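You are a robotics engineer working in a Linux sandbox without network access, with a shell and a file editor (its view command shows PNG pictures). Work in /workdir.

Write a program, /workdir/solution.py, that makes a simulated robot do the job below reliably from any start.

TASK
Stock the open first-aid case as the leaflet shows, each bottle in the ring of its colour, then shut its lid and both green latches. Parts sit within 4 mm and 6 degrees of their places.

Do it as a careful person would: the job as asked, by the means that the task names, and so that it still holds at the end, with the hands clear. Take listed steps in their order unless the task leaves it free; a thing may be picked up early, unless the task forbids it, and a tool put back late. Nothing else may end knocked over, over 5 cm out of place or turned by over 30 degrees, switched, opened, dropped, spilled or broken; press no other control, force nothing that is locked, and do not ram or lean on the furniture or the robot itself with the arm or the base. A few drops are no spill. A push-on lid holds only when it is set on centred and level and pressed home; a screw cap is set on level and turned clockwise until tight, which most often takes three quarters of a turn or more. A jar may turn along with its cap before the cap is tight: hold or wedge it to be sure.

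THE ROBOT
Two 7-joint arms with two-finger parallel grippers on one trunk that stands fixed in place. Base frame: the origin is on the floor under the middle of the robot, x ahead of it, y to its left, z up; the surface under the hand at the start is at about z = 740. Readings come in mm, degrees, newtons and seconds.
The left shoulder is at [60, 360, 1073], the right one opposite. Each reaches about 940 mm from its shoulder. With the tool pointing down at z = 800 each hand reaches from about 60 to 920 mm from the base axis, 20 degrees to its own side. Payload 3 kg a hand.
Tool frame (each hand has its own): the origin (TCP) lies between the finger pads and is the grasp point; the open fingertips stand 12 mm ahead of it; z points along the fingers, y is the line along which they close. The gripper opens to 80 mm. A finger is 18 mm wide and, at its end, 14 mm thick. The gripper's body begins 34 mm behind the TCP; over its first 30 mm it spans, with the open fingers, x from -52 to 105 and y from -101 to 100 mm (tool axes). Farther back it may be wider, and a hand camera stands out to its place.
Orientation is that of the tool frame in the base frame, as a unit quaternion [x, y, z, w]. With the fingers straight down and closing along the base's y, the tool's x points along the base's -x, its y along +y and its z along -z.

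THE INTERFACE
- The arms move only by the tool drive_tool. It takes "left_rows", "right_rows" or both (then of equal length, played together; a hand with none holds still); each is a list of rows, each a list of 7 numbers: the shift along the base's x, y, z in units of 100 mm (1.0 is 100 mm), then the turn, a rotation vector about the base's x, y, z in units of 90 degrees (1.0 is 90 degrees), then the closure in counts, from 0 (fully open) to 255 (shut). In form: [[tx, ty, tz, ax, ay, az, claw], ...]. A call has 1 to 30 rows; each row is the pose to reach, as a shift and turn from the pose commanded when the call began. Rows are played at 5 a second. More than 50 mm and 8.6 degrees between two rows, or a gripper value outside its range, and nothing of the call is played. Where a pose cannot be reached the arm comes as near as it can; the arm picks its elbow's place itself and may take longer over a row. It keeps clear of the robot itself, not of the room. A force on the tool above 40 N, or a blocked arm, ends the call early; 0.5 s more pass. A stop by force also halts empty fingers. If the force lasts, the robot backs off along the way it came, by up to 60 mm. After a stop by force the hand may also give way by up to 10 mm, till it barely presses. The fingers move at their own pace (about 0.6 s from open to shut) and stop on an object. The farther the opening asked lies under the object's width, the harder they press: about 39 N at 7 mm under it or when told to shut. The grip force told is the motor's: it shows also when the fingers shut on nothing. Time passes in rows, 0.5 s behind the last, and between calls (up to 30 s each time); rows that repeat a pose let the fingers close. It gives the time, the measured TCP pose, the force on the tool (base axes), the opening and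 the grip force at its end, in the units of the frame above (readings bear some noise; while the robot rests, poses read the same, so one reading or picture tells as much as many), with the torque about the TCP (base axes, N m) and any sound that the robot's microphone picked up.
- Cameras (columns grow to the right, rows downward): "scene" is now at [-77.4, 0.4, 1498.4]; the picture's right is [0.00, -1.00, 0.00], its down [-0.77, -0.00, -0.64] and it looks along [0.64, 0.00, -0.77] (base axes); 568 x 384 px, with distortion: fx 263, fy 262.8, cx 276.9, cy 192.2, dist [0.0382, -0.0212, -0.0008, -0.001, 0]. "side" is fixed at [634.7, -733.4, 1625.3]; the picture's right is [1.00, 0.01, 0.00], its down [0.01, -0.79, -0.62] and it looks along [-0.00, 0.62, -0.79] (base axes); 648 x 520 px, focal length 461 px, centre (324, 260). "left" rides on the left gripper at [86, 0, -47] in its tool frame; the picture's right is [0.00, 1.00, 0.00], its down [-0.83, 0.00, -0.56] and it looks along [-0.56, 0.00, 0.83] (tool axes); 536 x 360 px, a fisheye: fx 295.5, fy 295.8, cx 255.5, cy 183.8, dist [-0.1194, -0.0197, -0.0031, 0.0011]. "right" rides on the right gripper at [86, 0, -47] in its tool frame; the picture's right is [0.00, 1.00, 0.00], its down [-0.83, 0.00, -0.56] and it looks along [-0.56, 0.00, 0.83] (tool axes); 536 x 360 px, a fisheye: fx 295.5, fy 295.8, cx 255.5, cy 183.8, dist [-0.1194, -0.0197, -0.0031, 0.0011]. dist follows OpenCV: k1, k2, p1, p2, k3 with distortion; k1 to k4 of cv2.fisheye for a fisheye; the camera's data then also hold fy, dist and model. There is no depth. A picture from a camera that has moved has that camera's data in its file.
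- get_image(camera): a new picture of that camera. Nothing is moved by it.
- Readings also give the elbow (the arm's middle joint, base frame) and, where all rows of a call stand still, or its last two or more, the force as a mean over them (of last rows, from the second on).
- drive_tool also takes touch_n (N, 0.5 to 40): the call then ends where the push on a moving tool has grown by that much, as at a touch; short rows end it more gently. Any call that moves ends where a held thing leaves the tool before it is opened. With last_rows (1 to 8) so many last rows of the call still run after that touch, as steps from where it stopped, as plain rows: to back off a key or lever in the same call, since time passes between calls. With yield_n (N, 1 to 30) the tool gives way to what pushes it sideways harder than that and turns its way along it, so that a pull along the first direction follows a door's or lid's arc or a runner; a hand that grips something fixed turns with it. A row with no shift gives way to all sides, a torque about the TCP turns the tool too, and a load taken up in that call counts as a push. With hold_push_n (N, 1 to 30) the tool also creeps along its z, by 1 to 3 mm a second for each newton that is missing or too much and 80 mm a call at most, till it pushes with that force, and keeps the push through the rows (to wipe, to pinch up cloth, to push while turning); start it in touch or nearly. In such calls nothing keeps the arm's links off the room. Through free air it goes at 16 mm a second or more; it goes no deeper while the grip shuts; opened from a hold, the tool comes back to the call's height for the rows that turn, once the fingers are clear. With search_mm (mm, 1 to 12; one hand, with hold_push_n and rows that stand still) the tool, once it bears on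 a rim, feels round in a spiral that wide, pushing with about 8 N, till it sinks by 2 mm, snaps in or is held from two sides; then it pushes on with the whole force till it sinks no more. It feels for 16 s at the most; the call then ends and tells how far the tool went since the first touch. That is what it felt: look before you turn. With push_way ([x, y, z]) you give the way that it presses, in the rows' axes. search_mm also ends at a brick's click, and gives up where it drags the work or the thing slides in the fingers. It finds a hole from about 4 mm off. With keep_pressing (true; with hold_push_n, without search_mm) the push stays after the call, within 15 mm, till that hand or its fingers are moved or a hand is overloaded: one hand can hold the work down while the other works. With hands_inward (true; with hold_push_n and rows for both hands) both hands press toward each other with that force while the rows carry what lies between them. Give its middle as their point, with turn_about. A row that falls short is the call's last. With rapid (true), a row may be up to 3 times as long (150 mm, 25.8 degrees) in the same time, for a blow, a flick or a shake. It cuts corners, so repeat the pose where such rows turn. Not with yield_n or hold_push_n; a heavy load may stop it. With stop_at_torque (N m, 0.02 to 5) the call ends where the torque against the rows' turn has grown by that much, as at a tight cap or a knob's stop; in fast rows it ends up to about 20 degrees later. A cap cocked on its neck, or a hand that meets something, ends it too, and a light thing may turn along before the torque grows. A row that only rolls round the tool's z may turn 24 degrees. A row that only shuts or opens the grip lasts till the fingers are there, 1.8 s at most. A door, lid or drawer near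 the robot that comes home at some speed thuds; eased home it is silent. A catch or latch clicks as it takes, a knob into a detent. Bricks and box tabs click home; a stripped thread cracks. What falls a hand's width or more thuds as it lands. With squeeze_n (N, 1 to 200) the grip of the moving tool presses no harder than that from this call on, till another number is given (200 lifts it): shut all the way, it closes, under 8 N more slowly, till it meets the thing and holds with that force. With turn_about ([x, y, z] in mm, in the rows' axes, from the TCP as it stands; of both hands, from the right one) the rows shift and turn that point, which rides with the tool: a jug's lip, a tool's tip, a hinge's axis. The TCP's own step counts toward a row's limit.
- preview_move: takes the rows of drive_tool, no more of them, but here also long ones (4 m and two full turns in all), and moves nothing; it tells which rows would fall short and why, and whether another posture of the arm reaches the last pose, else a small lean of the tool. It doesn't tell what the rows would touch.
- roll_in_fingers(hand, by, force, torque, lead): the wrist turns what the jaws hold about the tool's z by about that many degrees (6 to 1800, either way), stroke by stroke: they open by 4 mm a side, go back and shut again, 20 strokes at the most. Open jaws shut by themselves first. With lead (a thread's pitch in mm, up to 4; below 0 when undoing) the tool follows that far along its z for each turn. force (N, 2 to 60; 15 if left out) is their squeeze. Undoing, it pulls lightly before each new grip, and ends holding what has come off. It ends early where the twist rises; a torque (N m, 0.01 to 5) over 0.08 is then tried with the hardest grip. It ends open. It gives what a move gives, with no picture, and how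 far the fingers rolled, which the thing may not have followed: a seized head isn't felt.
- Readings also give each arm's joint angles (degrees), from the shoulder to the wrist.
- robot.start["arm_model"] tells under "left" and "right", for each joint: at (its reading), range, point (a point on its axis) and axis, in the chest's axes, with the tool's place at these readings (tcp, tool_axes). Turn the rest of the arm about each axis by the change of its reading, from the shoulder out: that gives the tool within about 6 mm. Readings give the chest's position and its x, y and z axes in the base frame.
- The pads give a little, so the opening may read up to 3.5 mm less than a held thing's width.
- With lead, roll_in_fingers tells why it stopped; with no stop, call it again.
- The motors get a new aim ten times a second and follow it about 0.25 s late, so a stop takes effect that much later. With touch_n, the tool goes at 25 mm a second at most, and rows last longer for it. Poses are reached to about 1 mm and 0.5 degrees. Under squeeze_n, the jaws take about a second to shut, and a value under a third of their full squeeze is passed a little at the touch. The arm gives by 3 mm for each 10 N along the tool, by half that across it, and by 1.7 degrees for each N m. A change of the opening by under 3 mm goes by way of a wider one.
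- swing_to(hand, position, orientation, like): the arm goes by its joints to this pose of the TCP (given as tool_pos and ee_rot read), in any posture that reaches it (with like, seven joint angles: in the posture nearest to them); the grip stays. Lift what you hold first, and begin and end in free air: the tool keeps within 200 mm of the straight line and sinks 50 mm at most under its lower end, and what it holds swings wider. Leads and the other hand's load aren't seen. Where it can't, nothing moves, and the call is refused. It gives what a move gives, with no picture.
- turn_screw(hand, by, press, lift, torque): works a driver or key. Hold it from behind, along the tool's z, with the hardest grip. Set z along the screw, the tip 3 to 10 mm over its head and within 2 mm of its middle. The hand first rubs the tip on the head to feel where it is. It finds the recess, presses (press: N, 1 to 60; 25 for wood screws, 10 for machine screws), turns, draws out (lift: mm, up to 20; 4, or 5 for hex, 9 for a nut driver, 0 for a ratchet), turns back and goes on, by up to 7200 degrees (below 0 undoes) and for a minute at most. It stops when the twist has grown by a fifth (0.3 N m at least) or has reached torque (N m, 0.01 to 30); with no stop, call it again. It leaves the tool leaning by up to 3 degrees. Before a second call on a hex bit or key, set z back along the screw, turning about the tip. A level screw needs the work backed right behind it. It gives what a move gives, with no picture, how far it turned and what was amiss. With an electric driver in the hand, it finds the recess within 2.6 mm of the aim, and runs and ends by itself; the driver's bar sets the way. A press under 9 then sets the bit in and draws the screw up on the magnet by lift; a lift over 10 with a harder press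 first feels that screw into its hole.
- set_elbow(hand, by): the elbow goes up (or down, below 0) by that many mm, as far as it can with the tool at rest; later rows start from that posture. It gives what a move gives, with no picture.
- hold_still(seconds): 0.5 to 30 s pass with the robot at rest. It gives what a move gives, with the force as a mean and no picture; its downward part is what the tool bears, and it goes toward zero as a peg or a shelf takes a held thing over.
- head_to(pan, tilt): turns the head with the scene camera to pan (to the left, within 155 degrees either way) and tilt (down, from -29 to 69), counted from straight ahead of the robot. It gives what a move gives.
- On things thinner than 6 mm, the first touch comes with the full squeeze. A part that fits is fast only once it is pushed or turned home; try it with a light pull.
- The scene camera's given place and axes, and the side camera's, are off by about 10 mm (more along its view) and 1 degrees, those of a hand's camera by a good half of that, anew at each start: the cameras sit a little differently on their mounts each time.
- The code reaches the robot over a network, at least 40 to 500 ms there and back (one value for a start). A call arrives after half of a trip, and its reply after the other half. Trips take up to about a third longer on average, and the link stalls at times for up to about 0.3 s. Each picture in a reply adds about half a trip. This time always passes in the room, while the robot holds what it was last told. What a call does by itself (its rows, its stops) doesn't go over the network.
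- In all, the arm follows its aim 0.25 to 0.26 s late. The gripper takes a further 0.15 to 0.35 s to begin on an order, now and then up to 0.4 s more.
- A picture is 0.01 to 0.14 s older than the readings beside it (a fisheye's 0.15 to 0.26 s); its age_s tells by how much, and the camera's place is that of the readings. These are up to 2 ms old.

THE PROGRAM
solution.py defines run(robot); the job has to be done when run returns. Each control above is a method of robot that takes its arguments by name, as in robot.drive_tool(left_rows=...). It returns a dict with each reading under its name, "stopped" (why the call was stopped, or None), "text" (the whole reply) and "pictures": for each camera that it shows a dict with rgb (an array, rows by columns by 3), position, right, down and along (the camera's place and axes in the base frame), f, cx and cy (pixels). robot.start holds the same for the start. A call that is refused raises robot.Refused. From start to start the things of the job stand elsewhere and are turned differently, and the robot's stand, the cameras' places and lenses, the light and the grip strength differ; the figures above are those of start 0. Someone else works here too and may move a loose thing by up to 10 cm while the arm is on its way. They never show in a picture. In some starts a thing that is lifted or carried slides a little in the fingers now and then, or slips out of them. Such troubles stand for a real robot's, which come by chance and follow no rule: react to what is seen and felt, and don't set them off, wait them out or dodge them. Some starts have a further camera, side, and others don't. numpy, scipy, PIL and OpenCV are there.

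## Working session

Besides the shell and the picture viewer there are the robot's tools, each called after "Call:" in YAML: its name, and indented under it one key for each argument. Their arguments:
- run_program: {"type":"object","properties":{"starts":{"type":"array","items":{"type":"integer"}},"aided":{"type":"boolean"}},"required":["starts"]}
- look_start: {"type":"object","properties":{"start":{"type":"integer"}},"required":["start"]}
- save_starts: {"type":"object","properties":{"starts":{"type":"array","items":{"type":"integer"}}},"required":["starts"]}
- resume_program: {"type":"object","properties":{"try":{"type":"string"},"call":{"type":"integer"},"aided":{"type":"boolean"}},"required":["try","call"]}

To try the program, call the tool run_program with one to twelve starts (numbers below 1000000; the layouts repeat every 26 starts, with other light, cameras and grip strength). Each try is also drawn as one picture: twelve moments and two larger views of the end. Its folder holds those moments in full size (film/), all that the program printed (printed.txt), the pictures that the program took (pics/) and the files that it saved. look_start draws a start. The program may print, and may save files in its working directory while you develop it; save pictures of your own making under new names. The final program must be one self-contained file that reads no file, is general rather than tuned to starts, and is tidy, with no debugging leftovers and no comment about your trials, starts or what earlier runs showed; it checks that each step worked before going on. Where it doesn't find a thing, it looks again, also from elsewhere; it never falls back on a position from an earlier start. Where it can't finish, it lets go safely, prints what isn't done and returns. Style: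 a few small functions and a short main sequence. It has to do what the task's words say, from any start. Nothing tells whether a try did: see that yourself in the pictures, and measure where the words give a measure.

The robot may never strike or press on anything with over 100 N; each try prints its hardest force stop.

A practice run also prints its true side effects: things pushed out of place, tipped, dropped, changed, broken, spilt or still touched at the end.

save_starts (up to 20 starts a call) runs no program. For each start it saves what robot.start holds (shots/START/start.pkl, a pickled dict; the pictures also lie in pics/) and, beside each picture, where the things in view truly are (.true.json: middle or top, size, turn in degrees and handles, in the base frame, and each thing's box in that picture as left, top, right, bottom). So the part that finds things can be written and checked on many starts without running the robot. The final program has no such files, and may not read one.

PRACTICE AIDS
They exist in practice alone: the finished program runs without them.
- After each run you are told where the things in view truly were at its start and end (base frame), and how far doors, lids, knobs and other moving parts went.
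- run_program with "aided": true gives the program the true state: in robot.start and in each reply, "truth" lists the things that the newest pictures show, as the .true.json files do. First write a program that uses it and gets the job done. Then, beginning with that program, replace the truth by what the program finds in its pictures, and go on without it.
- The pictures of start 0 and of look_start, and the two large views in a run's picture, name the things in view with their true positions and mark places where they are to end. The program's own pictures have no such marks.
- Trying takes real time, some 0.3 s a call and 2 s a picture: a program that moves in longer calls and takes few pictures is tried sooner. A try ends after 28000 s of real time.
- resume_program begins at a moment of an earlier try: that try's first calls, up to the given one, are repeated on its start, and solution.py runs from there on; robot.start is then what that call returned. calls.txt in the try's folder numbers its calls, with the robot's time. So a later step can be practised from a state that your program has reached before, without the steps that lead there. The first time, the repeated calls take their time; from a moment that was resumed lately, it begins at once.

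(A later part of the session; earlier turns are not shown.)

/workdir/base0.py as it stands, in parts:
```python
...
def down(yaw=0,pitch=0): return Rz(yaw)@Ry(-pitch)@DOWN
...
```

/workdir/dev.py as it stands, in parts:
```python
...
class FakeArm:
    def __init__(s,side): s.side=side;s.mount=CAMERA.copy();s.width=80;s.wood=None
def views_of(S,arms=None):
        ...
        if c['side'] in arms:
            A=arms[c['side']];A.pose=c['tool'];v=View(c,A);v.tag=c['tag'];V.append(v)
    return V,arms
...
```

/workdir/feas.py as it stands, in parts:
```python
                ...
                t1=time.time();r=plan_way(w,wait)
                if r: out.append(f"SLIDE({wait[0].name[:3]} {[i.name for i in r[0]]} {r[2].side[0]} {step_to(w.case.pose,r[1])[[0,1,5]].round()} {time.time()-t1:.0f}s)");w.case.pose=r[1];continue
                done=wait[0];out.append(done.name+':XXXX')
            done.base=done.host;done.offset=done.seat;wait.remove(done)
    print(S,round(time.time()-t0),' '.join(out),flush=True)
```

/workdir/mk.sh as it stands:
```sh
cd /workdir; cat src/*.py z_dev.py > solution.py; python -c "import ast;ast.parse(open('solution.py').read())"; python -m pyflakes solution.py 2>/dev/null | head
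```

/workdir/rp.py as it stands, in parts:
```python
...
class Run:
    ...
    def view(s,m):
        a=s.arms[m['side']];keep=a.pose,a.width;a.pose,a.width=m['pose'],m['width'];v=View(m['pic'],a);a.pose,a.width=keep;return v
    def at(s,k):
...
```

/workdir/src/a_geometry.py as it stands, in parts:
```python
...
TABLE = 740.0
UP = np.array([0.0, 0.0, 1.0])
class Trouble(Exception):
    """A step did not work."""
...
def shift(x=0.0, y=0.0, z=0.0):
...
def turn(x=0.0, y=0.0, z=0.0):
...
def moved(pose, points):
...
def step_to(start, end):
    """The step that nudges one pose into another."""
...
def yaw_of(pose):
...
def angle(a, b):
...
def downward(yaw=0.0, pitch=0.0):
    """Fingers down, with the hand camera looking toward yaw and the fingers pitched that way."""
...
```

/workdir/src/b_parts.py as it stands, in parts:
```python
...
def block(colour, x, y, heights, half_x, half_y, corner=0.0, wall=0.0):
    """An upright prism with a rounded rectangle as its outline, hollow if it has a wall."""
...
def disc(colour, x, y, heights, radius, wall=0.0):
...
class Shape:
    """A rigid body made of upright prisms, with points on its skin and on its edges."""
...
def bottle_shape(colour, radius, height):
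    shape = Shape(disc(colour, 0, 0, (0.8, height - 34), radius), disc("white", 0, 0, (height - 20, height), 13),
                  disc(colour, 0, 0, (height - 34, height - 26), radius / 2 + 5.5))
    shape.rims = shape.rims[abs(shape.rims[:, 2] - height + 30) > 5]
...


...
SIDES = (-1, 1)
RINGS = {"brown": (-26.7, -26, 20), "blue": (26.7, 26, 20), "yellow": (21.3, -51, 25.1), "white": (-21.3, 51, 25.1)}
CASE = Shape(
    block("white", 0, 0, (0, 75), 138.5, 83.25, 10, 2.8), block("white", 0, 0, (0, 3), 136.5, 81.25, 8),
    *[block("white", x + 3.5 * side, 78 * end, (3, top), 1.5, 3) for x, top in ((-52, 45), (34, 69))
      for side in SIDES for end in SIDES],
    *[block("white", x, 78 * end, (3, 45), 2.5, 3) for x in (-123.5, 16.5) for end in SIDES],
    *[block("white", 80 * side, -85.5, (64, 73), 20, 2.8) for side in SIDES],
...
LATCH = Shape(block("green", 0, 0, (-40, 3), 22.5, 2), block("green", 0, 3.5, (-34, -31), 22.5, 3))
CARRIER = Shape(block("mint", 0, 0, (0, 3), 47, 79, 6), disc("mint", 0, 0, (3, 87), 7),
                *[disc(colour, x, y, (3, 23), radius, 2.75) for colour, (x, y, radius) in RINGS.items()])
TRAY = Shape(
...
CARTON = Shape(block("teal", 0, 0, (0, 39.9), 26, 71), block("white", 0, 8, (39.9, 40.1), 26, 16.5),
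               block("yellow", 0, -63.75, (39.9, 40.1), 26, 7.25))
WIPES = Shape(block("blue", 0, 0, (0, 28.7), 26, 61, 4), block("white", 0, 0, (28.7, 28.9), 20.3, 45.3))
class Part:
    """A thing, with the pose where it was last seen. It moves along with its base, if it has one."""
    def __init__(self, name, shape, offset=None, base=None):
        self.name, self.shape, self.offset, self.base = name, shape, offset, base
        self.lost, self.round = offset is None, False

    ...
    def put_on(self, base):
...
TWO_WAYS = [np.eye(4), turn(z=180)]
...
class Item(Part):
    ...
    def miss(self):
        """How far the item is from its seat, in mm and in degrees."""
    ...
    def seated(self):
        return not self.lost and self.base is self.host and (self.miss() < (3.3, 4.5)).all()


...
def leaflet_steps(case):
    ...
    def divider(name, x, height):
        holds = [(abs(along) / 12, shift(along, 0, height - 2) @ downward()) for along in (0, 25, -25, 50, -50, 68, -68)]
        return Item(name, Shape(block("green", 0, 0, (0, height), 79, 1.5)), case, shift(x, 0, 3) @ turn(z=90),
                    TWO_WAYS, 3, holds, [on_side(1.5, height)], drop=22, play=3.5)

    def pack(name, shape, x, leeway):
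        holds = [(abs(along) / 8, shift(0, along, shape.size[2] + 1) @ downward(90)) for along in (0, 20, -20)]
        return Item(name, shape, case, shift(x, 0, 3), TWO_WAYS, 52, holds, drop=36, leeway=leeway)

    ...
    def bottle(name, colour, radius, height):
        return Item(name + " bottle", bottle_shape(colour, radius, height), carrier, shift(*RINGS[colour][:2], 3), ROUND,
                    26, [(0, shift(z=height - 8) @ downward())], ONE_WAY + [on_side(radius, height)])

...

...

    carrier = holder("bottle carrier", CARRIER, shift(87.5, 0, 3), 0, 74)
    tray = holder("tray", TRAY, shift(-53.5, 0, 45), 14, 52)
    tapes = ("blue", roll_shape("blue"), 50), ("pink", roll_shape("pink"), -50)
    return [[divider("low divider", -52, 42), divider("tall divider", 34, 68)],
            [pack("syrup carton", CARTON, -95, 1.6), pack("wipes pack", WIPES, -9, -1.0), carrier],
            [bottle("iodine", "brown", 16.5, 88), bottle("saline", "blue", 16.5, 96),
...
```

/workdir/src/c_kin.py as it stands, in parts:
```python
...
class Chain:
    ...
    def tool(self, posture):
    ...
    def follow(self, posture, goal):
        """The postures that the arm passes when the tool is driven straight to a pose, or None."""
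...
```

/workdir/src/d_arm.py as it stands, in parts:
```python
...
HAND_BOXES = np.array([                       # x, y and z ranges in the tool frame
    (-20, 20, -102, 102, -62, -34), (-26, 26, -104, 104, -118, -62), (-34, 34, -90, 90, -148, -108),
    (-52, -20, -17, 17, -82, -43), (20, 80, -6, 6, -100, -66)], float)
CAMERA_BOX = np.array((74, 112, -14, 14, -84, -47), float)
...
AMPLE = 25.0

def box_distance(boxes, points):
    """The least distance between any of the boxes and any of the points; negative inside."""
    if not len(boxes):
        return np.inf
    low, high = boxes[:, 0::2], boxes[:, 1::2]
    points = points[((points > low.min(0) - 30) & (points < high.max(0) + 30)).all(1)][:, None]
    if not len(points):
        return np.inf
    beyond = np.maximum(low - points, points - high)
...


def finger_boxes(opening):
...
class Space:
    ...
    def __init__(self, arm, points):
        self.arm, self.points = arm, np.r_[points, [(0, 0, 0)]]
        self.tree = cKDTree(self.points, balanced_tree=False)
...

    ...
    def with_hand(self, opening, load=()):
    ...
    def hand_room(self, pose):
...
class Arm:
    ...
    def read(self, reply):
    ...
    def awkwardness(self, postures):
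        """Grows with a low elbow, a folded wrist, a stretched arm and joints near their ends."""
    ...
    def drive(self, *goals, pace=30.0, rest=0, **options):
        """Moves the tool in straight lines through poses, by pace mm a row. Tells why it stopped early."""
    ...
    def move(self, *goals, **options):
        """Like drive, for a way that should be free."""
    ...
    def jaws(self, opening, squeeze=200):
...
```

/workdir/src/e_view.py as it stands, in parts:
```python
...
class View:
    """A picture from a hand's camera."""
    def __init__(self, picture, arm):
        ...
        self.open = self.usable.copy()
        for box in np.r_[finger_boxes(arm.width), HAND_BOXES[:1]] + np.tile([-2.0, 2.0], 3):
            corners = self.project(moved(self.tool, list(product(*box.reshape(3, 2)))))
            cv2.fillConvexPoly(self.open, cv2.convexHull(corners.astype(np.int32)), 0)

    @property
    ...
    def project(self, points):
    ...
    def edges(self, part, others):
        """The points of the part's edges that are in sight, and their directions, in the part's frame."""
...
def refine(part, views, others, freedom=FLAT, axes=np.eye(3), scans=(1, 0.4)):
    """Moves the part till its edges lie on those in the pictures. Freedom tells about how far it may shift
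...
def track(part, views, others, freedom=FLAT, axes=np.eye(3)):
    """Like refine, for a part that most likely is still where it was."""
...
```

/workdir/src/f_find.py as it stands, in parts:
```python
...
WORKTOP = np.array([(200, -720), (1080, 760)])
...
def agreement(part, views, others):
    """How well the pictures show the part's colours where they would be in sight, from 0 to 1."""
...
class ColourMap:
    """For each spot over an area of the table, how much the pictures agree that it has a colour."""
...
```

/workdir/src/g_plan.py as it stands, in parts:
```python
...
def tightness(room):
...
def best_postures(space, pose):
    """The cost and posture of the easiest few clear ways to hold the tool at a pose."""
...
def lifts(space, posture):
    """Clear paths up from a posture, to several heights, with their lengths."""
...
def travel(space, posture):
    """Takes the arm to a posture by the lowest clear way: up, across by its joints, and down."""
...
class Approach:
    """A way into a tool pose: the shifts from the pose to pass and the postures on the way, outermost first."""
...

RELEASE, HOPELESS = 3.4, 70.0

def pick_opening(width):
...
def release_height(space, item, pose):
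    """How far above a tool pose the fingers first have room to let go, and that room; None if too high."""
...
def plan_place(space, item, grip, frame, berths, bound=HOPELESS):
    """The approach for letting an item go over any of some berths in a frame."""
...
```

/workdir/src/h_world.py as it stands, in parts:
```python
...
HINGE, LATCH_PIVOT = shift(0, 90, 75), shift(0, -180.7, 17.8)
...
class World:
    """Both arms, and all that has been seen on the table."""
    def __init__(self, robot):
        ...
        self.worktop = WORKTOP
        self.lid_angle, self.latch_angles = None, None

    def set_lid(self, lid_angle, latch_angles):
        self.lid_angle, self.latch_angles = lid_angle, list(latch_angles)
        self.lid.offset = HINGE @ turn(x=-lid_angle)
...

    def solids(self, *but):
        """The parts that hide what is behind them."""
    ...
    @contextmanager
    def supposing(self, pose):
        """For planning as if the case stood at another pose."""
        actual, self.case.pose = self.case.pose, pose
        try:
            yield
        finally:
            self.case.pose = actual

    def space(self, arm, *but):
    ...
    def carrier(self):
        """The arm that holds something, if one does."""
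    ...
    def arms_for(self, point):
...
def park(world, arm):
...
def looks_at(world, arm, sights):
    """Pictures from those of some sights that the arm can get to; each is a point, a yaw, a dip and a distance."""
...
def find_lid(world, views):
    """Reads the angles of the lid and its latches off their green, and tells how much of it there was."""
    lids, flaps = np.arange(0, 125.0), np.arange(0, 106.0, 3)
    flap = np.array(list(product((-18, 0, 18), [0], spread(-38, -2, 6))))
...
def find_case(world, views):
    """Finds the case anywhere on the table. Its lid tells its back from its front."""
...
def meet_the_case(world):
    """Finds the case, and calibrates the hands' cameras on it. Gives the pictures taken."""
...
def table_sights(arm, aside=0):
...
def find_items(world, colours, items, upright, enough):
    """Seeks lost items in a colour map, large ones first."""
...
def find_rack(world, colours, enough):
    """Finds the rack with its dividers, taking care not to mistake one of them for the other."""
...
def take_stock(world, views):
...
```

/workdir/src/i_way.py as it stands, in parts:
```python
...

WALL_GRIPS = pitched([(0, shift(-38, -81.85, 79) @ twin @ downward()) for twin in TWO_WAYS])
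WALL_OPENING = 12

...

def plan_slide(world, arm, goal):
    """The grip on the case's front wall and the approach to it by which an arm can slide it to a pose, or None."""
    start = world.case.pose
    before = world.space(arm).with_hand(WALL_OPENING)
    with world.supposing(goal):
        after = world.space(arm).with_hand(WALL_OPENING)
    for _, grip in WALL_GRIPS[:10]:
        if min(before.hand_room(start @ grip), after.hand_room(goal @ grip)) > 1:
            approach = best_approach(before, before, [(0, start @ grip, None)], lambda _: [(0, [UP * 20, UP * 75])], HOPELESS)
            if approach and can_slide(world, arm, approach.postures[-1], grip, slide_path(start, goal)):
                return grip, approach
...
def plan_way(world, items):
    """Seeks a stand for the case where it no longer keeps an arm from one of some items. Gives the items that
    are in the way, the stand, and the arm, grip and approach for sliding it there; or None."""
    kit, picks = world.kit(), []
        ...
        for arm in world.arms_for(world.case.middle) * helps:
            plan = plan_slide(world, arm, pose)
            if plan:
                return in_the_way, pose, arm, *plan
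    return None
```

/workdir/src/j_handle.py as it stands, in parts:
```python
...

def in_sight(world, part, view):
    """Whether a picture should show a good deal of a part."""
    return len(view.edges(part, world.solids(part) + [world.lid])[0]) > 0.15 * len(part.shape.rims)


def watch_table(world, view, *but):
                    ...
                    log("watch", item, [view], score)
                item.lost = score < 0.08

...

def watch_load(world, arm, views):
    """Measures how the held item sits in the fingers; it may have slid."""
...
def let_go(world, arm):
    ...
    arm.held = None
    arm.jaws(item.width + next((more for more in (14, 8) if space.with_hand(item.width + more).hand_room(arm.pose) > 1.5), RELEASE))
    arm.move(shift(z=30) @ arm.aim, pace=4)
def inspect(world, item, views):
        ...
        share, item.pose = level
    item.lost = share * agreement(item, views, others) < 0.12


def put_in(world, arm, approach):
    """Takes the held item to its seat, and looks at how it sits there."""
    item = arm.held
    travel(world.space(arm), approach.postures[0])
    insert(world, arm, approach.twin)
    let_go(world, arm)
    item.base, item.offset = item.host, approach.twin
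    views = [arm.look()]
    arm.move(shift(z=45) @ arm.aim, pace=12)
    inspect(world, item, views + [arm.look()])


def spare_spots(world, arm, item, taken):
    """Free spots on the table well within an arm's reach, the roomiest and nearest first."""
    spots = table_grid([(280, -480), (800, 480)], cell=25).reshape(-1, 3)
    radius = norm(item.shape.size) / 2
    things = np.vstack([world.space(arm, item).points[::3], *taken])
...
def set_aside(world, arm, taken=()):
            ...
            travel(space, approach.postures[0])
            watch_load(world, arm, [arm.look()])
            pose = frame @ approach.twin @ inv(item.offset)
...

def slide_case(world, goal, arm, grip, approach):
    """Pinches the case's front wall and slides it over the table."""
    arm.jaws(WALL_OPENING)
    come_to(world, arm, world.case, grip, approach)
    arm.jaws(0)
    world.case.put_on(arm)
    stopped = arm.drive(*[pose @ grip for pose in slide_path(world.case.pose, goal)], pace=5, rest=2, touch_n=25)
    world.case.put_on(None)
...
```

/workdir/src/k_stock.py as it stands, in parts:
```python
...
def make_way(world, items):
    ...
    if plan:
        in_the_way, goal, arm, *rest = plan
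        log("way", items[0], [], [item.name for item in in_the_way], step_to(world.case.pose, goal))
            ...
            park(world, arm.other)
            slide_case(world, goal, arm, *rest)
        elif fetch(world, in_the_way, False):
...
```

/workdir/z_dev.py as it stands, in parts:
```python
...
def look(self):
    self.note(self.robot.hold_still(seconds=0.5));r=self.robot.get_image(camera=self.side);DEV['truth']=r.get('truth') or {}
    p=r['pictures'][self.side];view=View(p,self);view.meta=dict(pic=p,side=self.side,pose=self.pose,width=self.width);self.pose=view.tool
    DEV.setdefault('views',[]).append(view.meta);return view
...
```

View /workdir/v/a.png

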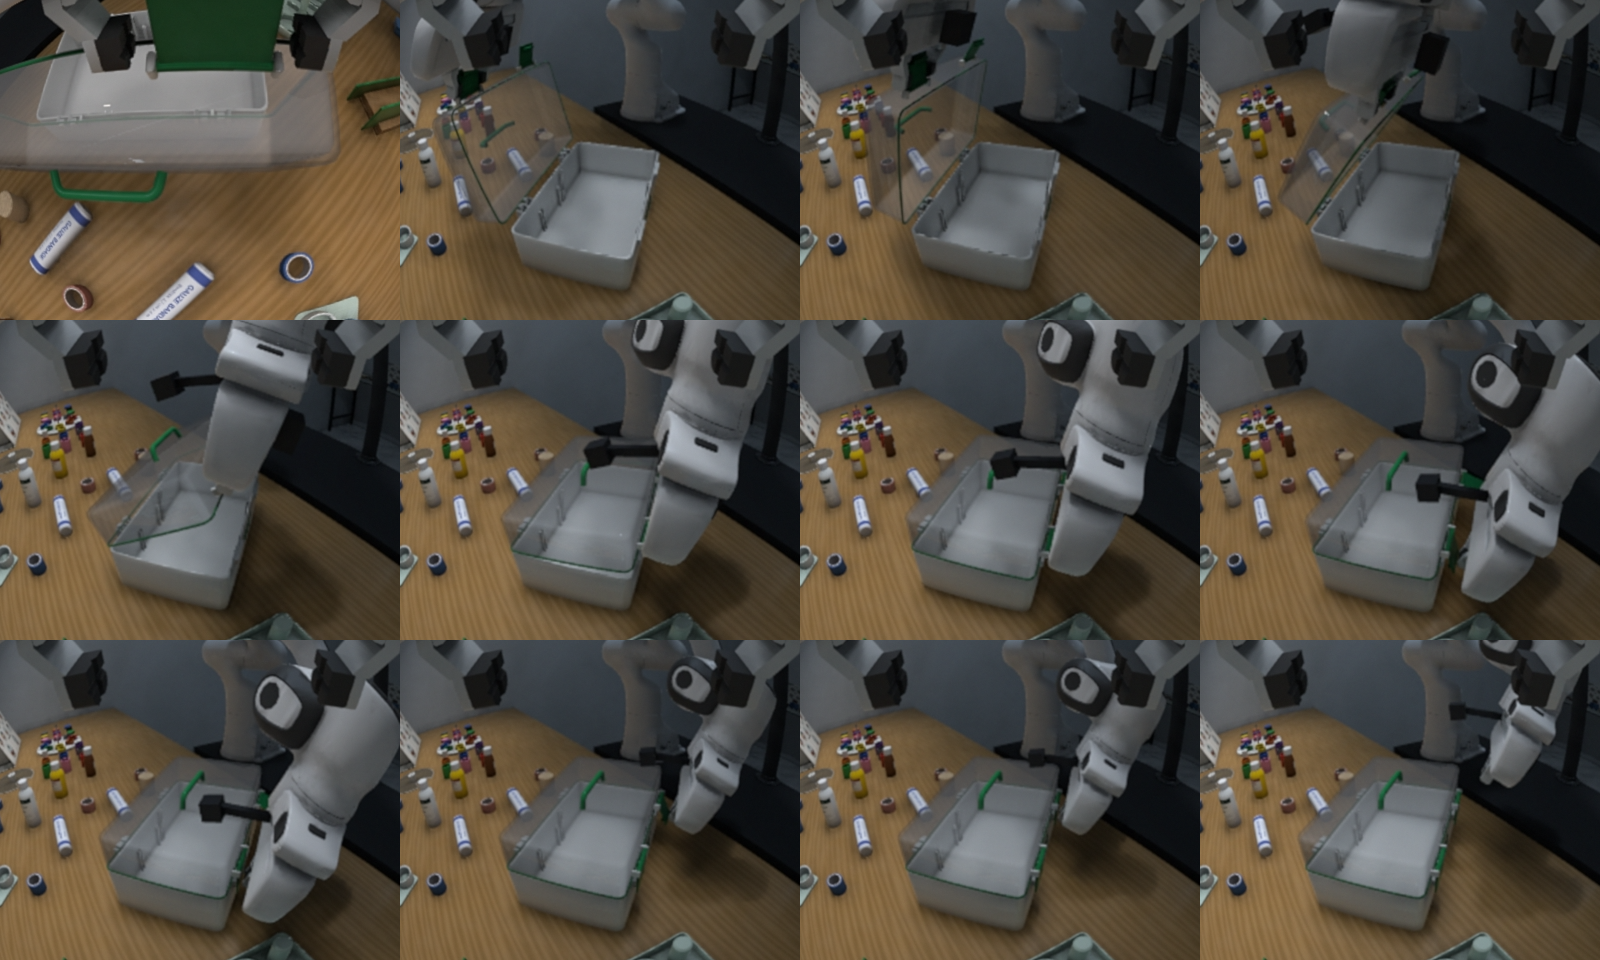

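```bash
cd /workdir && cp -r src src_bak1 && cat > ed.py <<'E'
import glob
def sub(f,a,b,n=1):
    p=glob.glob(f'/workdir/src/{f}_*.py')[0] if len(f)==1 else f;s=open(p).read()
    assert s.count(a)==n,(f,s.count(a),a[:60])
    open(p,'w').write(s.replace(a,b))
def fun(f,name,new):
    "replace a top-level def"
    import re
    p=glob.glob(f'/workdir/src/{f}_*.py')[0];s=open(p).read()
    m=re.search(r'^def '+name+r'\(.*?(?=^\S|\Z)',s[0:],re.S|re.M) ;i=m.start();m2=re.search(r'\n\n\n(?=\S|\Z)|\n\n\Z|\Z',s[i:])
    j=i+m2.end();open(p,'w').write(s[:i]+(new.strip('\n')+'\n\n\n' if new.strip() else '')+s[j:])
E
cat > t.py <<'E'
from ed import *
sub('b','''    shape = Shape(disc(colour, 0, 0, (0.8, height - 34), radius), disc("white", 0, 0, (height - 20, height), 13),
                  disc(colour, 0, 0, (height - 34, height - 26), radius / 2 + 5.5))''','''    shape = Shape(disc(colour, 0, 0, (2.2, height - 34), radius), disc("white", 0, 0, (height - 20, height), 13),
                  disc(colour, 0, 0, (0, height - 26), radius / 2 + 5.5))''')
sub('b','block("white", 0, 0, (0, 3), 136.5','block("white", 0, 0, (0, 4), 136.5')
sub('b','(3, top), 1.5, 3) for x, top in ((-52, 45), (34, 69))','(4, top), 1.5, 3) for x, top in ((-52, 45), (34, 70))')
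sub('b','78 * end, (3, 45), 2.5, 3)','78 * end, (4, 46), 2.5, 3)')
sub('b','''(0, 3), 47, 79, 6), disc("mint", 0, 0, (3, 87), 7),
                *[disc(colour, x, y, (3, 23), radius''','''(0, 3.5), 47, 79, 6), disc("mint", 0, 0, (3.5, 88), 7),
                *[disc(colour, x, y, (3.5, 23), radius''')
sub('b','case, shift(x, 0, 3) @ turn(z=90)','case, shift(x, 0, 4) @ turn(z=90)')
sub('b','case, shift(x, 0, 3), TWO_WAYS','case, shift(x, 0, 4), TWO_WAYS')
sub('b','shift(*RINGS[colour][:2], 3)','shift(*RINGS[colour][:2], 3.5)')
sub('b','shift(87.5, 0, 3)','shift(87.5, 0, 4)')
sub('b','shift(-53.5, 0, 45)','shift(-53.5, 0, 46)')
sub('b','[pack("syrup carton", CARTON, -95, 1.6), pack("wipes pack", WIPES, -9, -1.0), carrier],','[pack("syrup carton", CARTON, -95, 1.8), pack("wipes pack", WIPES, -9, -1.3)], [carrier],')
sub('b','self.lost, self.round = offset is None, False','self.lost, self.searches, self.round = offset is None, 0, False')
sub('b','(self.miss() < (3.3, 4.5))','(self.miss() < (3.0, 4.5))')
sub('e','''        for box in np.r_[finger_boxes(arm.width), HAND_BOXES[:1]] + np.tile([-2.0, 2.0], 3):
            corners = self.project(moved(self.tool, list(product(*box.reshape(3, 2)))))
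            cv2.fillConvexPoly(self.open, cv2.convexHull(corners.astype(np.int32)), 0)
''','''        self.cover(self.tool, np.r_[finger_boxes(arm.width), HAND_BOXES[:1]])
        if moved(inv(self.tool @ arm.mount), arm.other.pose[:3, 3])[2] > 120:
            self.cover(arm.other.pose, np.r_[finger_boxes(arm.other.width), HAND_BOXES, [CAMERA_BOX]])

    def cover(self, pose, boxes):
        """Takes what some boxes hide out of the open part of the picture."""
        for box in boxes + np.tile([-2.0, 2.0], 3):
            corners = self.project(moved(pose, list(product(*box.reshape(3, 2)))))
            cv2.fillConvexPoly(self.open, cv2.convexHull(corners.astype(np.int32)), 0)
''')
sub('g','RELEASE, HOPELESS = 3.4, 70.0','RELEASE, HOPELESS = 2.6, 70.0')
open(glob.glob('src/g_*')[0],'a').write('''def plan_stroke(spaces, options):
    """The cheapest way to pass a row of tool poses, each in its own space, from 75 mm over the first on.
    Each option is a cost, the poses and the twin it is for."""
    best, arm = Approach(HOPELESS), spaces[0].arm
    for cost, poses, twin in options:
        if cost + 4 < best.cost and all(space.hand_room(pose) > 1 for space, pose in zip(spaces, poses)):
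            for _, posture in best_postures(spaces[0], shift(z=75) @ poses[0]):
                postures, room = [posture], AMPLE
                for space, pose in zip(spaces, poses):
                    path = arm.chain.follow(postures[-1], pose) if room > 1 else None
                    room = -1 if path is None else min(room, space.room(path[-1:]))
                    postures += [] if path is None else [path[-1]]
                total = cost + arm.awkwardness(np.array(postures)).max() + tightness(room)
                if room > 1 and total < best.cost:
                    best = Approach(total, [UP * 75, UP * 20], postures, twin)
    return best


''')
fun('i','can_slide','')
fun('i','plan_slide','''
def plan_slide(world, arm, goal):
    """The approach to the case's front wall by which an arm can slide it to a pose."""
    path = slide_path(world.case.pose, goal)[:-1:3] + [goal]
    spaces = []
    for pose in path + [goal]:
        with world.supposing(pose):
            spaces.append(world.space(arm).with_hand(WALL_OPENING))
    return plan_stroke(spaces, [(cost, [pose @ grip for pose in path + [shift(z=90) @ goal]], grip) for cost, grip in WALL_GRIPS])
''')
sub('i','''            plan = plan_slide(world, arm, pose)
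            if plan:
                return in_the_way, pose, arm, *plan''','''            approach = plan_slide(world, arm, pose)
            if approach:
                return in_the_way, pose, arm, approach''')
sub('i','the arm, grip and approach for sliding','the arm and approach for sliding')
sub('i','for twin in TWO_WAYS])\nWALL','for twin in TWO_WAYS])[:10]\nWALL')
fun('j','in_sight','''
def in_sight(world, part, view):
    """Whether a picture should show a good deal of a part."""
    return len(view.edges(part, world.solids(part) + [world.lid])[0]) > min(0.15 * len(part.shape.rims), 60)
''')
sub('j','item.lost = score < 0.08','item.lost = score < 0.05')
fun('j','watch_load','''
def slid_pose(world, arm, views):
    """Where the pictures show the held item if it has slid in the fingers, else None."""
    item, others, axes = arm.held, world.solids(arm.held), arm.pose[:3, :3]
    steady, slid = (Part(item.name, item.shape, item.pose) for _ in range(2))
    shares = refine(steady, views, others, STEADY, axes, ()), track(slid, views, others, IN_HAND, axes)
    far = norm(slid.skin - item.skin, axis=1).max()
    log("load", item, views, *shares, far, step_to(item.offset, inv(arm.pose) @ slid.pose))
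    return slid.pose if far > 2 and shares[1] > shares[0] + 0.08 else None
''')
fun('j','insert','''
def watch_load(world, arm, in_doubt=False):
    """Measures how the held item sits in the fingers, from two sides if in doubt. Gives the pictures."""
    views = [arm.look()]
    if not holds(arm, arm.held):
        raise Trouble(f"the {arm.held.name} has slipped out")
    if in_doubt or slid_pose(world, arm, views) is not None:
        views += second_opinion(world, arm)
        pose = slid_pose(world, arm, views)
        if pose is not None:
            arm.held.pose = pose
    return views


def insert(world, arm, berth):
    """Lowers the held item into its host. Where it meets a rim, it is lifted and tried again a little aside."""
    item = arm.held

    def over(height, aside=(0, 0)):
        return shift(*aside, height) @ item.host.pose @ berth @ inv(item.offset)

    watch_hosts(world, item, watch_load(world, arm))
    entry = entry_height(world.space(arm), item, item.host.pose @ berth)
    for attempt, aside in enumerate(PROBES):
        release = release_height(world.space(arm), item, over(0))
        if not release:
            raise Trouble(f"the fingers have no room to let the {item.name} go")
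        arm.move(over(max(entry, release[0]) + 4, aside), pace=5, rest=2, touch_n=8)
        watch_hosts(world, item, watch_load(world, arm, attempt > 0))
        arm.move(over(max(entry, release[0]) + 1, aside), pace=1, rest=3)
        stopped = arm.drive(over(release[0] or -1, aside), pace=2, rest=1, touch_n=4 + attempt / 2)
        left = (arm.pose - over(release[0]))[2, 3]
        log("down", item, [], attempt, entry, release[0], left, arm.force, bool(stopped))
        if not holds(arm, item):
            raise Trouble(f"the {item.name} has slipped out")
        if left < 3.5:
            return
        arm.move(shift(z=6) @ arm.pose, pace=2)
    raise Trouble(f"the {item.name} does not go in")
''')
sub('j','> 1.5), RELEASE))','> 1.5), RELEASE + 2))')
sub('j','''    item.lost = share * agreement(item, views, others) < 0.12
''','''    item.lost = share < 0.2 or agreement(item, views, others) < 0.08
''')
fun('j','put_in','''
def put_in(world, arm, approach):
    """Takes the held item to its seat, and looks at how it sits there."""
    item = arm.held
    travel(world.space(arm), approach.postures[0])
    insert(world, arm, approach.twin)
    let_go(world, arm)
    item.base, item.offset = item.host, approach.twin
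    views = [arm.look()]
    arm.move(shift(z=45) @ arm.aim, pace=12)
    views.append(arm.look())
    watch_hosts(world, item, views)
    inspect(world, item, views)
    if item.seated:
        item.offset = approach.twin
''')
sub('j','watch_load(world, arm, [arm.look()])','watch_load(world, arm)')
sub('j','def slide_case(world, goal, arm, grip, approach):','def slide_case(world, goal, arm, approach):')
sub('j','come_to(world, arm, world.case, grip, approach)','come_to(world, arm, world.case, approach.twin, approach)')
sub('j','[pose @ grip for pose in slide_path(world.case.pose, goal)]','[pose @ approach.twin for pose in slide_path(world.case.pose, goal)]')
sub('k','in_the_way, goal, arm, *rest = plan','in_the_way, goal, arm, approach = plan')
sub('k','slide_case(world, goal, arm, *rest)','slide_case(world, goal, arm, approach)')
sub('h','np.arange(0, 106.0, 3)','np.arange(0, 150.0, 3)')
sub('h','''    def supposing(self, pose):
        """For planning as if the case stood at another pose."""
        actual, self.case.pose = self.case.pose, pose
        try:
            yield
        finally:
            self.case.pose = actual
''','''    def supposing(self, pose, lid_angle=None):
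        """For planning as if the case stood at another pose, or its lid at another angle."""
        actual, self.case.pose = (self.case.pose, self.lid_angle), pose
        self.set_lid(self.lid_angle if lid_angle is None else lid_angle, self.latch_angles)
        try:
            yield
        finally:
            self.case.pose = actual[0]
            self.set_lid(actual[1], self.latch_angles)
''')
fun('k','seek','''
def seek_case(world):
    """Finds the case again, from new sides each time."""
    case, aside = world.case, (0, 35, -35)[world.case.searches % 3]
    views = [view for arm in world.arms if not arm.held for view in looks_at(world, arm, [
        (case.middle, (yaw + aside) * arm.mirror, 64, 560) for yaw in (-30, 30, 90)])]
    case.searches += 1
    score = find_case(world, views) if views else 0
    log("seek", case, views, score)
    case.lost = score < 0.25 or not spot(world, case, views, 0.1)


def seek(world, items):
    """Looks for lost items: first where they last were, then all over the table; from new sides each time."""
    for item in [item for item in items if item.offset is not None]:
        middle = np.r_[item.middle[:2], TABLE]
        arm = world.arms_for(middle)[0]
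        toward = np.degrees(np.arctan2(*(middle - arm.chain.shoulder)[1::-1])) + 20 * (item.searches % 3)
        views = looks_at(world, arm, [(middle, toward + aside, dip, 360) for aside, dip in ((-60, 65), (0, 80), (60, 65))])
        find_items(world, ColourMap(views, middle[:2] + [[-200], [200]], [world.case]), [item], False, 0.25)
        log("seek", item, views, item.lost, item.middle - middle)
    if any(item.lost for item in items):
        aside = (40, -40, 0)[items[0].searches % 3]
        views = [view for arm in world.arms for view in looks_at(world, arm, table_sights(arm, aside))]
        colours = ColourMap(views, WORKTOP, [world.case, world.lid])
        if world.rack.offset is None:
            find_rack(world, colours, 0.25)
        find_items(world, colours, [item for item in items if item.lost], False, 0.15)
        log("seek", items[0], views, [item.name for item in items if item.lost])
    for item in items:
        item.searches = (item.searches + 1) * item.lost
''')
fun('k','advance','''
def deliver(world, arm, waiting):
    """Puts the held item in if its turn has come and the grip suits, and else sets it aside."""
    item = arm.held
    park(world, arm.other)
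    approach = item in waiting and plan_place(world.space(arm), item, inv(item.offset), item.host.pose, item.berths)
    if approach:
        put_in(world, arm, approach)
    else:
        set_aside(world, arm)


def get_at(world, items):
    """Does the simplest thing that brings one of some items nearer to its seat. Tells whether there was any."""
    return (shove(world, [item for item in items if item.base]) or fetch(world, items, True) or fetch(world, items, False)
            or shove(world, items) or make_way(world, items))


def advance(world, waiting):
    """Takes one step toward stocking some waiting items."""
    lost = [item for item in world.items if item.lost]
    if world.carrier():
        deliver(world, world.carrier(), waiting)
    elif any(item.searches == 0 for item in lost) or not get_at(world, [item for item in waiting if not item.lost]):
        seek(world, lost)
        if not lost or all(item.lost for item in waiting):
            raise Trouble(f"the {waiting[0].name} cannot be found or got at")
''')
fun('k','stock','');fun('k','run','');fun('k','regroup','')
open('src/l_shut.py','w').write('''# ---------------------------------------------------------------- shutting the case

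LATCH_WIDTH = 45
FINGERTIP_PATH = [(-17, 45), (-19, -5), (-17, -17), (-9, -23), (-2, -24), (-22, -15), (-25, 50)]


def leaning(best_lean, yaws):
    """Costs and turns of the tool in the case's frame, with the fingers leaning toward the hinge; cheapest first."""
    return sorted([(abs(lean - best_lean) / 8 + abs(yaw) / 8, downward(yaw - 90, -lean) @ twin)
                   for lean, yaw, twin in product(range(0, 61, 5), yaws, TWO_WAYS)], key=lambda option: option[0])


def look_at_case(world):
    """Measures the case, its lid and its latches anew from the front. Gives the pictures."""
    front = moved(world.case.pose, (0, -60, 90))
    views = [view for arm in world.arms for view in looks_at(world, arm, [(front, yaw_of(world.case.pose) + 90 + 40 * arm.mirror, 62, 380)])]
    world.case.lost = not spot(world, world.case, views, 0.1)
    if world.case.lost:
        raise Trouble("the case is not where it was")
    log("lid", world.case, views, find_lid(world, views), world.lid_angle, world.latch_angles)
    find_lid(world, views)
    return views


def pinch_pose(world, index, lid_angle, hand):
    """Where the tool holds a latch by its sides as the lid comes down; the latch turns outward meanwhile."""
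    latch_angle = np.interp(lid_angle, (0, world.lid_angle), (115, world.latch_angles[index]))
    latch = HINGE @ turn(x=-lid_angle) @ shift(80 * SIDES[index]) @ LATCH_PIVOT @ turn(x=-latch_angle)
    return world.case.pose @ shift(*moved(latch, (0, 0, -25))) @ hand @ shift(z=-3)


def plan_lid(world, arm):
    angles, spaces = np.linspace(world.lid_angle, 0, 8), []
    for lid_angle in angles:
        with world.supposing(world.case.pose, lid_angle):
            spaces.append(world.space(arm, *world.latches).with_hand(pick_opening(LATCH_WIDTH)))
    return plan_stroke(spaces, [(cost, [pinch_pose(world, index, lid_angle, hand) for lid_angle in angles], (index, hand))
                                for cost, hand in leaning(15, [0]) for index in (0, 1)])


def lower_lid(world):
    """Takes the lid by a latch and eases it down."""
    arm, approach = min(((arm, plan_lid(world, arm)) for arm in world.arms), key=lambda plan: plan[1].cost)
    if not approach:
        raise Trouble("the lid cannot be got at")
    index, hand = approach.twin
    park(world, arm.other)
    arm.jaws(pick_opening(LATCH_WIDTH))
    travel(world.space(arm), approach.postures[0])
    view = arm.look()
    spot(world, world.case, [view])
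    if agreement(world.latches[index], [view], []) < 0.1:
        raise Trouble("the latch is not where it was")
    poses = [pinch_pose(world, index, lid_angle, hand) for lid_angle in np.arange(-2, world.lid_angle, 3)[::-1]]
    arm.move(pinch_pose(world, index, world.lid_angle, hand), pace=5, rest=2, touch_n=4)
    arm.jaws(0, squeeze=6)
    log("pinch", world.case, [view], arm.side, approach.cost, arm.width, agreement(world.latches[index], [view], []))
    if abs(arm.width - LATCH_WIDTH) < 4 and not arm.drive(*poses[:-4], pace=6, touch_n=15):
        arm.drive(*poses[-4:], pace=1.5, touch_n=4)
    log("home", world.case, [], moved(inv(world.case.pose), arm.pose[:3, 3]), arm.force, arm.width)
    arm.jaws(pick_opening(LATCH_WIDTH))
    arm.move(shift(z=60) @ arm.aim, pace=8)
    find_lid(world, [arm.look()])


def fingertip_poses(world, index, hand):
    """The tool poses that take the fingertips' leading edge round a latch's pivot, and away again."""
    pivot = world.case.pose @ HINGE @ shift(80 * SIDES[index]) @ LATCH_PIVOT
    corners = moved(hand, list(product((-9, 9), (-14, 14), [12])))
    _, ahead, above = corners[corners[:, 1].argmax()]
    return [pivot @ shift(0, y - ahead, z - above) @ hand for y, z in FINGERTIP_PATH]


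def plan_latch(world, arm, index):
    space = world.space(arm, world.latches[index]).with_hand(0)
    return plan_stroke([space] * len(FINGERTIP_PATH), [(cost, fingertip_poses(world, index, hand), hand)
                                                        for cost, hand in leaning(28, (0, 20, -20, 40, -40))])


def shut_latch(world, index):
    """Folds a latch down with the fingertips till it snaps over its catch."""
    arm, approach = min(((arm, plan_latch(world, arm, index)) for arm in world.arms), key=lambda plan: plan[1].cost)
    if not approach:
        raise Trouble("a latch cannot be got at")
    park(world, arm.other)
    travel(world.space(arm), approach.postures[0])
    arm.jaws(0)
    poses = fingertip_poses(world, index, approach.twin)
    arm.move(poses[0], pace=5, touch_n=5)
    stopped = arm.drive(*poses[1:-2], pace=3, rest=2, touch_n=7)
    log("latch", world.case, [], arm.side, approach.cost, arm.clicks, bool(stopped), step_to(arm.pose, poses[-3]), arm.force)
    arm.move(*poses[-2:], pace=8)


''')
open('src/m_main.py','w').write('''# ---------------------------------------------------------------- the job

def regroup(world):
    """After trouble: notes what has left the fingers, lifts the hands a little and looks round."""
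    for arm in world.arms:
        if arm.held and not holds(arm, arm.held):
            arm.held.put_on(None)
            arm.held.lost, arm.held = True, None
        if arm.pose[2, 3] < TABLE + 200:
            ways = lifts(world.space(arm), arm.posture)
            arm.drive(arm.chain.tool(ways[1][1][-1]) if ways[1:] else shift(z=25) @ arm.pose, pace=5, touch_n=10)
            watch_table(world, arm.look())


def undone(world):
    """What is still to do, in words."""
    return ([f"the {item.name} is not in its place" for item in world.items if not item.seated]
            + ["the lid is not shut"] * (world.lid_angle > 2)
            + [f"the {side} latch is not shut" for side, by in zip(("left", "right"), world.latch_angles) if by > 10])


def take_step(world):
    """Does the next thing: stocking in the leaflet's order, then the lid, then the latches."""
    waiting = next(filter(None, ([item for item in step if not item.seated] for step in world.steps)), None)
    if world.case.lost:
        seek_case(world)
    elif waiting:
        advance(world, waiting)
        if all(item.seated for item in world.items):
            look_at_case(world)
    else:
        if world.lid_angle > 2:
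            lower_lid(world)
        else:
            shut_latch(world, np.argmax(world.latch_angles))
        look_at_case(world)


def work(world):
    """Takes step after step till all is done, or too many have been needed."""
    troubles = 0
    for _ in range(120):
        if not undone(world) or troubles > 25:
            break
        try:
            take_step(world)
        except Trouble as trouble:
            log("TROUBLE", world.case, [], str(trouble))
            troubles += 1
            regroup(world)


def withdraw(world):
    """Sets down what is still held, and takes both hands away."""
    for arm in sorted(world.arms, key=lambda arm: bool(arm.held)):
        if arm.held:
            set_aside(world, arm)
        park(world, arm)


def run(robot):
    world = World(robot)
    log("world", world, [])
    try:
        take_stock(world, meet_the_case(world))
        log("stock", world.case, [], [item.name for item in world.items if item.lost], world.lid_angle)
        work(world)
        withdraw(world)
    except Trouble as trouble:
        print("Stopped:", trouble)
    print("Not done: " + "; ".join(undone(world)) if undone(world) else "The case is stocked and latched.")


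''')
sub('h','self.lid_angle, self.latch_angles = None, None','self.lid_angle, self.latch_angles = np.inf, [np.inf, np.inf]')
sub('h','self.lid_angle, self.latch_angles = lid_angle, list(latch_angles)','self.lid_angle, self.latch_angles = float(lid_angle), list(latch_angles)')
sub('/workdir/dev.py',"s.wood=None","s.wood=None;s.other=types.SimpleNamespace(pose=shift(0,0,5000),width=80)")
sub('/workdir/dev.py',"A.pose=c['tool'];v=View(c,A)","A.pose=c['tool'];A.other.pose=shift(0,0,5000);v=View(c,A)")
sub('/workdir/z_dev.py',"pose=self.pose,width=self.width)","pose=self.pose,width=self.width,other=(self.other.pose,self.other.width),t=DEV['t'])")
sub('/workdir/rp.py',"keep=a.pose,a.width;a.pose,a.width=m['pose'],m['width'];v=View(m['pic'],a);a.pose,a.width=keep;return v","o=a.other;keep=a.pose,a.width,o.pose,o.width;a.pose,a.width=m['pose'],m['width'];o.pose,o.width=m.get('other',(o.pose,o.width));v=View(m['pic'],a);a.pose,a.width,o.pose,o.width=keep;return v")
sub('/workdir/feas.py',"    print(S,round(time.time()-t0)","""    t1=time.time();out.append('lid '+'/'.join(f'{plan_lid(w,a).cost:.0f}' for a in w.arms));w.set_lid(0,(100,100))
    out.append('latch '+' '.join('/'.join(f'{plan_latch(w,a,i).cost:.0f}' for a in w.arms) for i in(0,1))+f' {time.time()-t1:.0f}s')
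    print(S,round(time.time()-t0)""")
E
python t.py && sh mk.sh; (timeout 560 python feas.py 'range(0,13)' > fa.txt 2>&1 & timeout 560 python feas.py 'range(13,26)' > fb.txt 2>&1; wait); cat fa.txt fb.txt
```

```text
0 101 gau:r23 lid 2/2 latch 3/4 4/4 2s
1 87 lid 2/2 latch 3/5 3/5 3s
2 78 gau:r34 lid 4/3 latch 4/70 4/4 5s
3 94 wipes pack:XXXX gau:r25 lid 3/2 latch 8/4 7/5 10s
4 101 syrup carton:XXXX lid 2/2 latch 70/8 7/70 11s
5 79 lid 2/2 latch 4/4 70/4 5s
13 112 syr:l22 lid 2/2 latch 4/4 4/4 3s
14 117 low:l29 syr:l23 wip:l28 lid 70/2 latch 70/7 70/70 15s
15 113 gau:REr18 lid 1/4 latch 3/70 4/8 6s
```

```bash
cd /workdir && ps aux --sort=-%cpu | head -4 | cut -c1-150; timeout 250 python -m cProfile -s cumtime feas.py '[1]' | head -45 | cut -c1-130
```

```text
USER       PID %CPU %MEM    VSZ   RSS TTY      STAT START   TIME COMMAND
root       676  0.4  0.0      0     0 ?        I    13:20   0:46 [kdamond.0]
root         1  0.4  0.3  66016 13488 ?        S<Ll 13:20   0:40 /process_api --firecracker-init --addr 0.0.0.0:2024 --max-ws-buffer-size 32768 --bloc
1 62 lid 2/2 latch 3/5 3/5 2s
         6438015 function calls (6421858 primitive calls) in 63.508 seconds

   Ordered by: cumulative time

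   ncalls  tottime  percall  cumtime  percall filename:lineno(function)
    409/1    0.005    0.000   63.512   63.512 {built-in method builtins.exec}
        1    0.001    0.001   63.512   63.512 feas.py:1(<module>)
       17    0.009    0.001   59.945    3.526 g_plan.py:148(plan_fetch)
    10176    8.300    0.001   49.258    0.005 d_arm.py:68(hand_room)
      179    0.029    0.000   45.767    0.256 g_plan.py:133(plan_place)
      935    0.045    0.000   36.468    0.039 g_plan.py:122(release_height)
    21204   10.739    0.001   27.468    0.001 d_arm.py:19(box_distance)
   230666   25.143    0.000   25.143    0.000 {method 'reduce' of 'numpy.ufunc' objects}
      585    0.021    0.000   18.466    0.032 g_plan.py:83(best_approach)
    35103    0.056    0.000   13.823    0.000 {method 'all' of 'numpy.ndarray' objects}
    52995    0.038    0.000   13.808    0.000 _methods.py:66(_all)
      406    0.020    0.000   13.798    0.034 g_plan.py:113(plan_pick)
      281    0.012    0.000   11.465    0.041 g_plan.py:70(way_out)
    40668    0.039    0.000    7.527    0.000 {method 'max' of 'numpy.ndarray' objects}
    40668    0.019    0.000    7.488    0.000 _methods.py:41(_amax)
      658    0.012    0.000    6.691    0.010 d_arm.py:84(room)
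     1390    0.068    0.000    6.577    0.005 g_plan.py:7(best_postures)
     2048    4.545    0.002    5.828    0.003 d_arm.py:76(link_room)
    29196    0.720    0.000    4.159    0.000 _linalg.py:2623(norm)
     1925    0.021    0.000    3.740    0.002 g_plan.py:79(<genexpr>)
     3723    0.786    0.000    2.673    0.001 c_kin.py:42(postures)
      660    0.122    0.000    2.596    0.004 c_kin.py:65(follow)
    26863    2.391    0.000    2.417    0.000 a_geometry.py:38(moved)
9327/9325    0.005    0.000    2.330    0.000 {method 'join' of 'str' objects}
    10176    1.848    0.000    1.996    0.000 d_arm.py:62(load_room)
        6    0.002    0.000    1.938    0.323 g_plan.py:166(plan_stroke)
    10141    0.014    0.000    1.671    0.000 g_plan.py:97(within_reach)
       57    0.004    0.000    1.662    0.029 __init__.py:1(<module>)
        3    0.000    0.000    1.533    0.511 feas.py:35(<genexpr>)
        4    0.001    0.000    1.532    0.383 l_shut.py:74(plan_latch)
    80972    0.728    0.000    1.436    0.000 c_kin.py:8(joint_pose)
     9440    0.268    0.000    1.423    0.000 c_kin.py:27(frames)
    22356    0.777    0.000    1.060    0.000 _linalg.py:557(inv)
    490/1    0.004    0.000    0.964    0.964 <frozen importlib._bootstrap>:1349(_find_and_load)
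    489/1    0.003    0.000    0.964    0.964 <frozen importlib._bootstrap>:1304(_find_and_load_unlocked)
    470/1    0.002    0.000    0.964    0.964 <frozen importlib._bootstrap>:911(_load_unlocked)
    382/1    0.001    0.000    0.964    0.964 <frozen importlib._bootstrap_external>:1017(exec_module)
   1163/3    0.006    0.000    0.964    0.321 <frozen importlib._bootstrap>:480(_call_with_frames_removed)
        1    0.001    0.001    0.962    0.962 dev.py:1(<module>)
```

```bash
cd /workdir && cat > t.py <<'E'
from ed import *
fun('d','box_distance','''
def box_distance(boxes, points):
    """The least distance between any of the boxes and any of the points; negative inside."""
    low, high, points = boxes.T[0::2, :, None], boxes.T[1::2, :, None], np.ascontiguousarray(points.T)
    points = points.compress(((points > low.min(1) - 28) & (points < high.max(1) + 28)).all(0), axis=1)[:, None]
    beyond = np.maximum(low - points, points - high)
    return (norm(np.maximum(beyond, 0), axis=0) + np.minimum(beyond.max(0), 0)).min(initial=np.inf)
''')
sub('d','self.arm, self.points = arm, np.r_[points, [(0, 0, 0)]]','self.arm, self.points = arm, np.asfortranarray(np.r_[points, [(0, 0, 0)]])')
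E
python t.py; timeout 250 python -m cProfile -s tottime feas.py '[1]' | head -22 | cut -c1-130
```

```text
1 29 lid 2/2 latch 3/5 3/5 2s
         6529382 function calls (6513226 primitive calls) in 30.233 seconds

   Ordered by: internal time

   ncalls  tottime  percall  cumtime  percall filename:lineno(function)
    10176    5.030    0.000   15.746    0.002 d_arm.py:64(hand_room)
     2048    4.704    0.002    6.058    0.003 d_arm.py:72(link_room)
    21204    2.392    0.000    4.889    0.000 d_arm.py:19(box_distance)
    26863    2.374    0.000    2.399    0.000 a_geometry.py:38(moved)
    10176    2.195    0.000    2.363    0.000 d_arm.py:58(load_room)
   250238    1.731    0.000    1.731    0.000 {method 'reduce' of 'numpy.ufunc' objects}
     3723    0.808    0.000    2.757    0.001 c_kin.py:42(postures)
    22356    0.784    0.000    1.071    0.000 _linalg.py:557(inv)
    80972    0.767    0.000    1.529    0.000 c_kin.py:8(joint_pose)
    21204    0.712    0.000    0.712    0.000 {built-in method numpy.ascontiguousarray}
    35720    0.706    0.000    1.393    0.000 _linalg.py:2623(norm)
    39459    0.665    0.000    0.665    0.000 {built-in method builtins.abs}
    35788    0.583    0.000    0.815    0.000 _index_tricks_impl.py:344(__getitem__)
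    21204    0.333    0.000    0.333    0.000 {method 'compress' of 'numpy.ndarray' objects}
    84695    0.319    0.000    0.611    0.000 _shape_base_impl.py:1211(tile)
   142794    0.312    0.000    0.436    0.000 _twodim_base_impl.py:176(eye)
```

```bash
cd /workdir && sh mk.sh; sed -i 's/                if r: out.append(f"SLIDE/                if r and sum("SLIDE" in o for o in out)<4: out.append(f"SLIDE/' feas.py; (nohup python feas.py 'range(6,13)' > fa.txt 2>&1 &) ; (nohup python feas.py 'range(16,26)' > fb.txt 2>&1 &)
```

```text
(no output)
```

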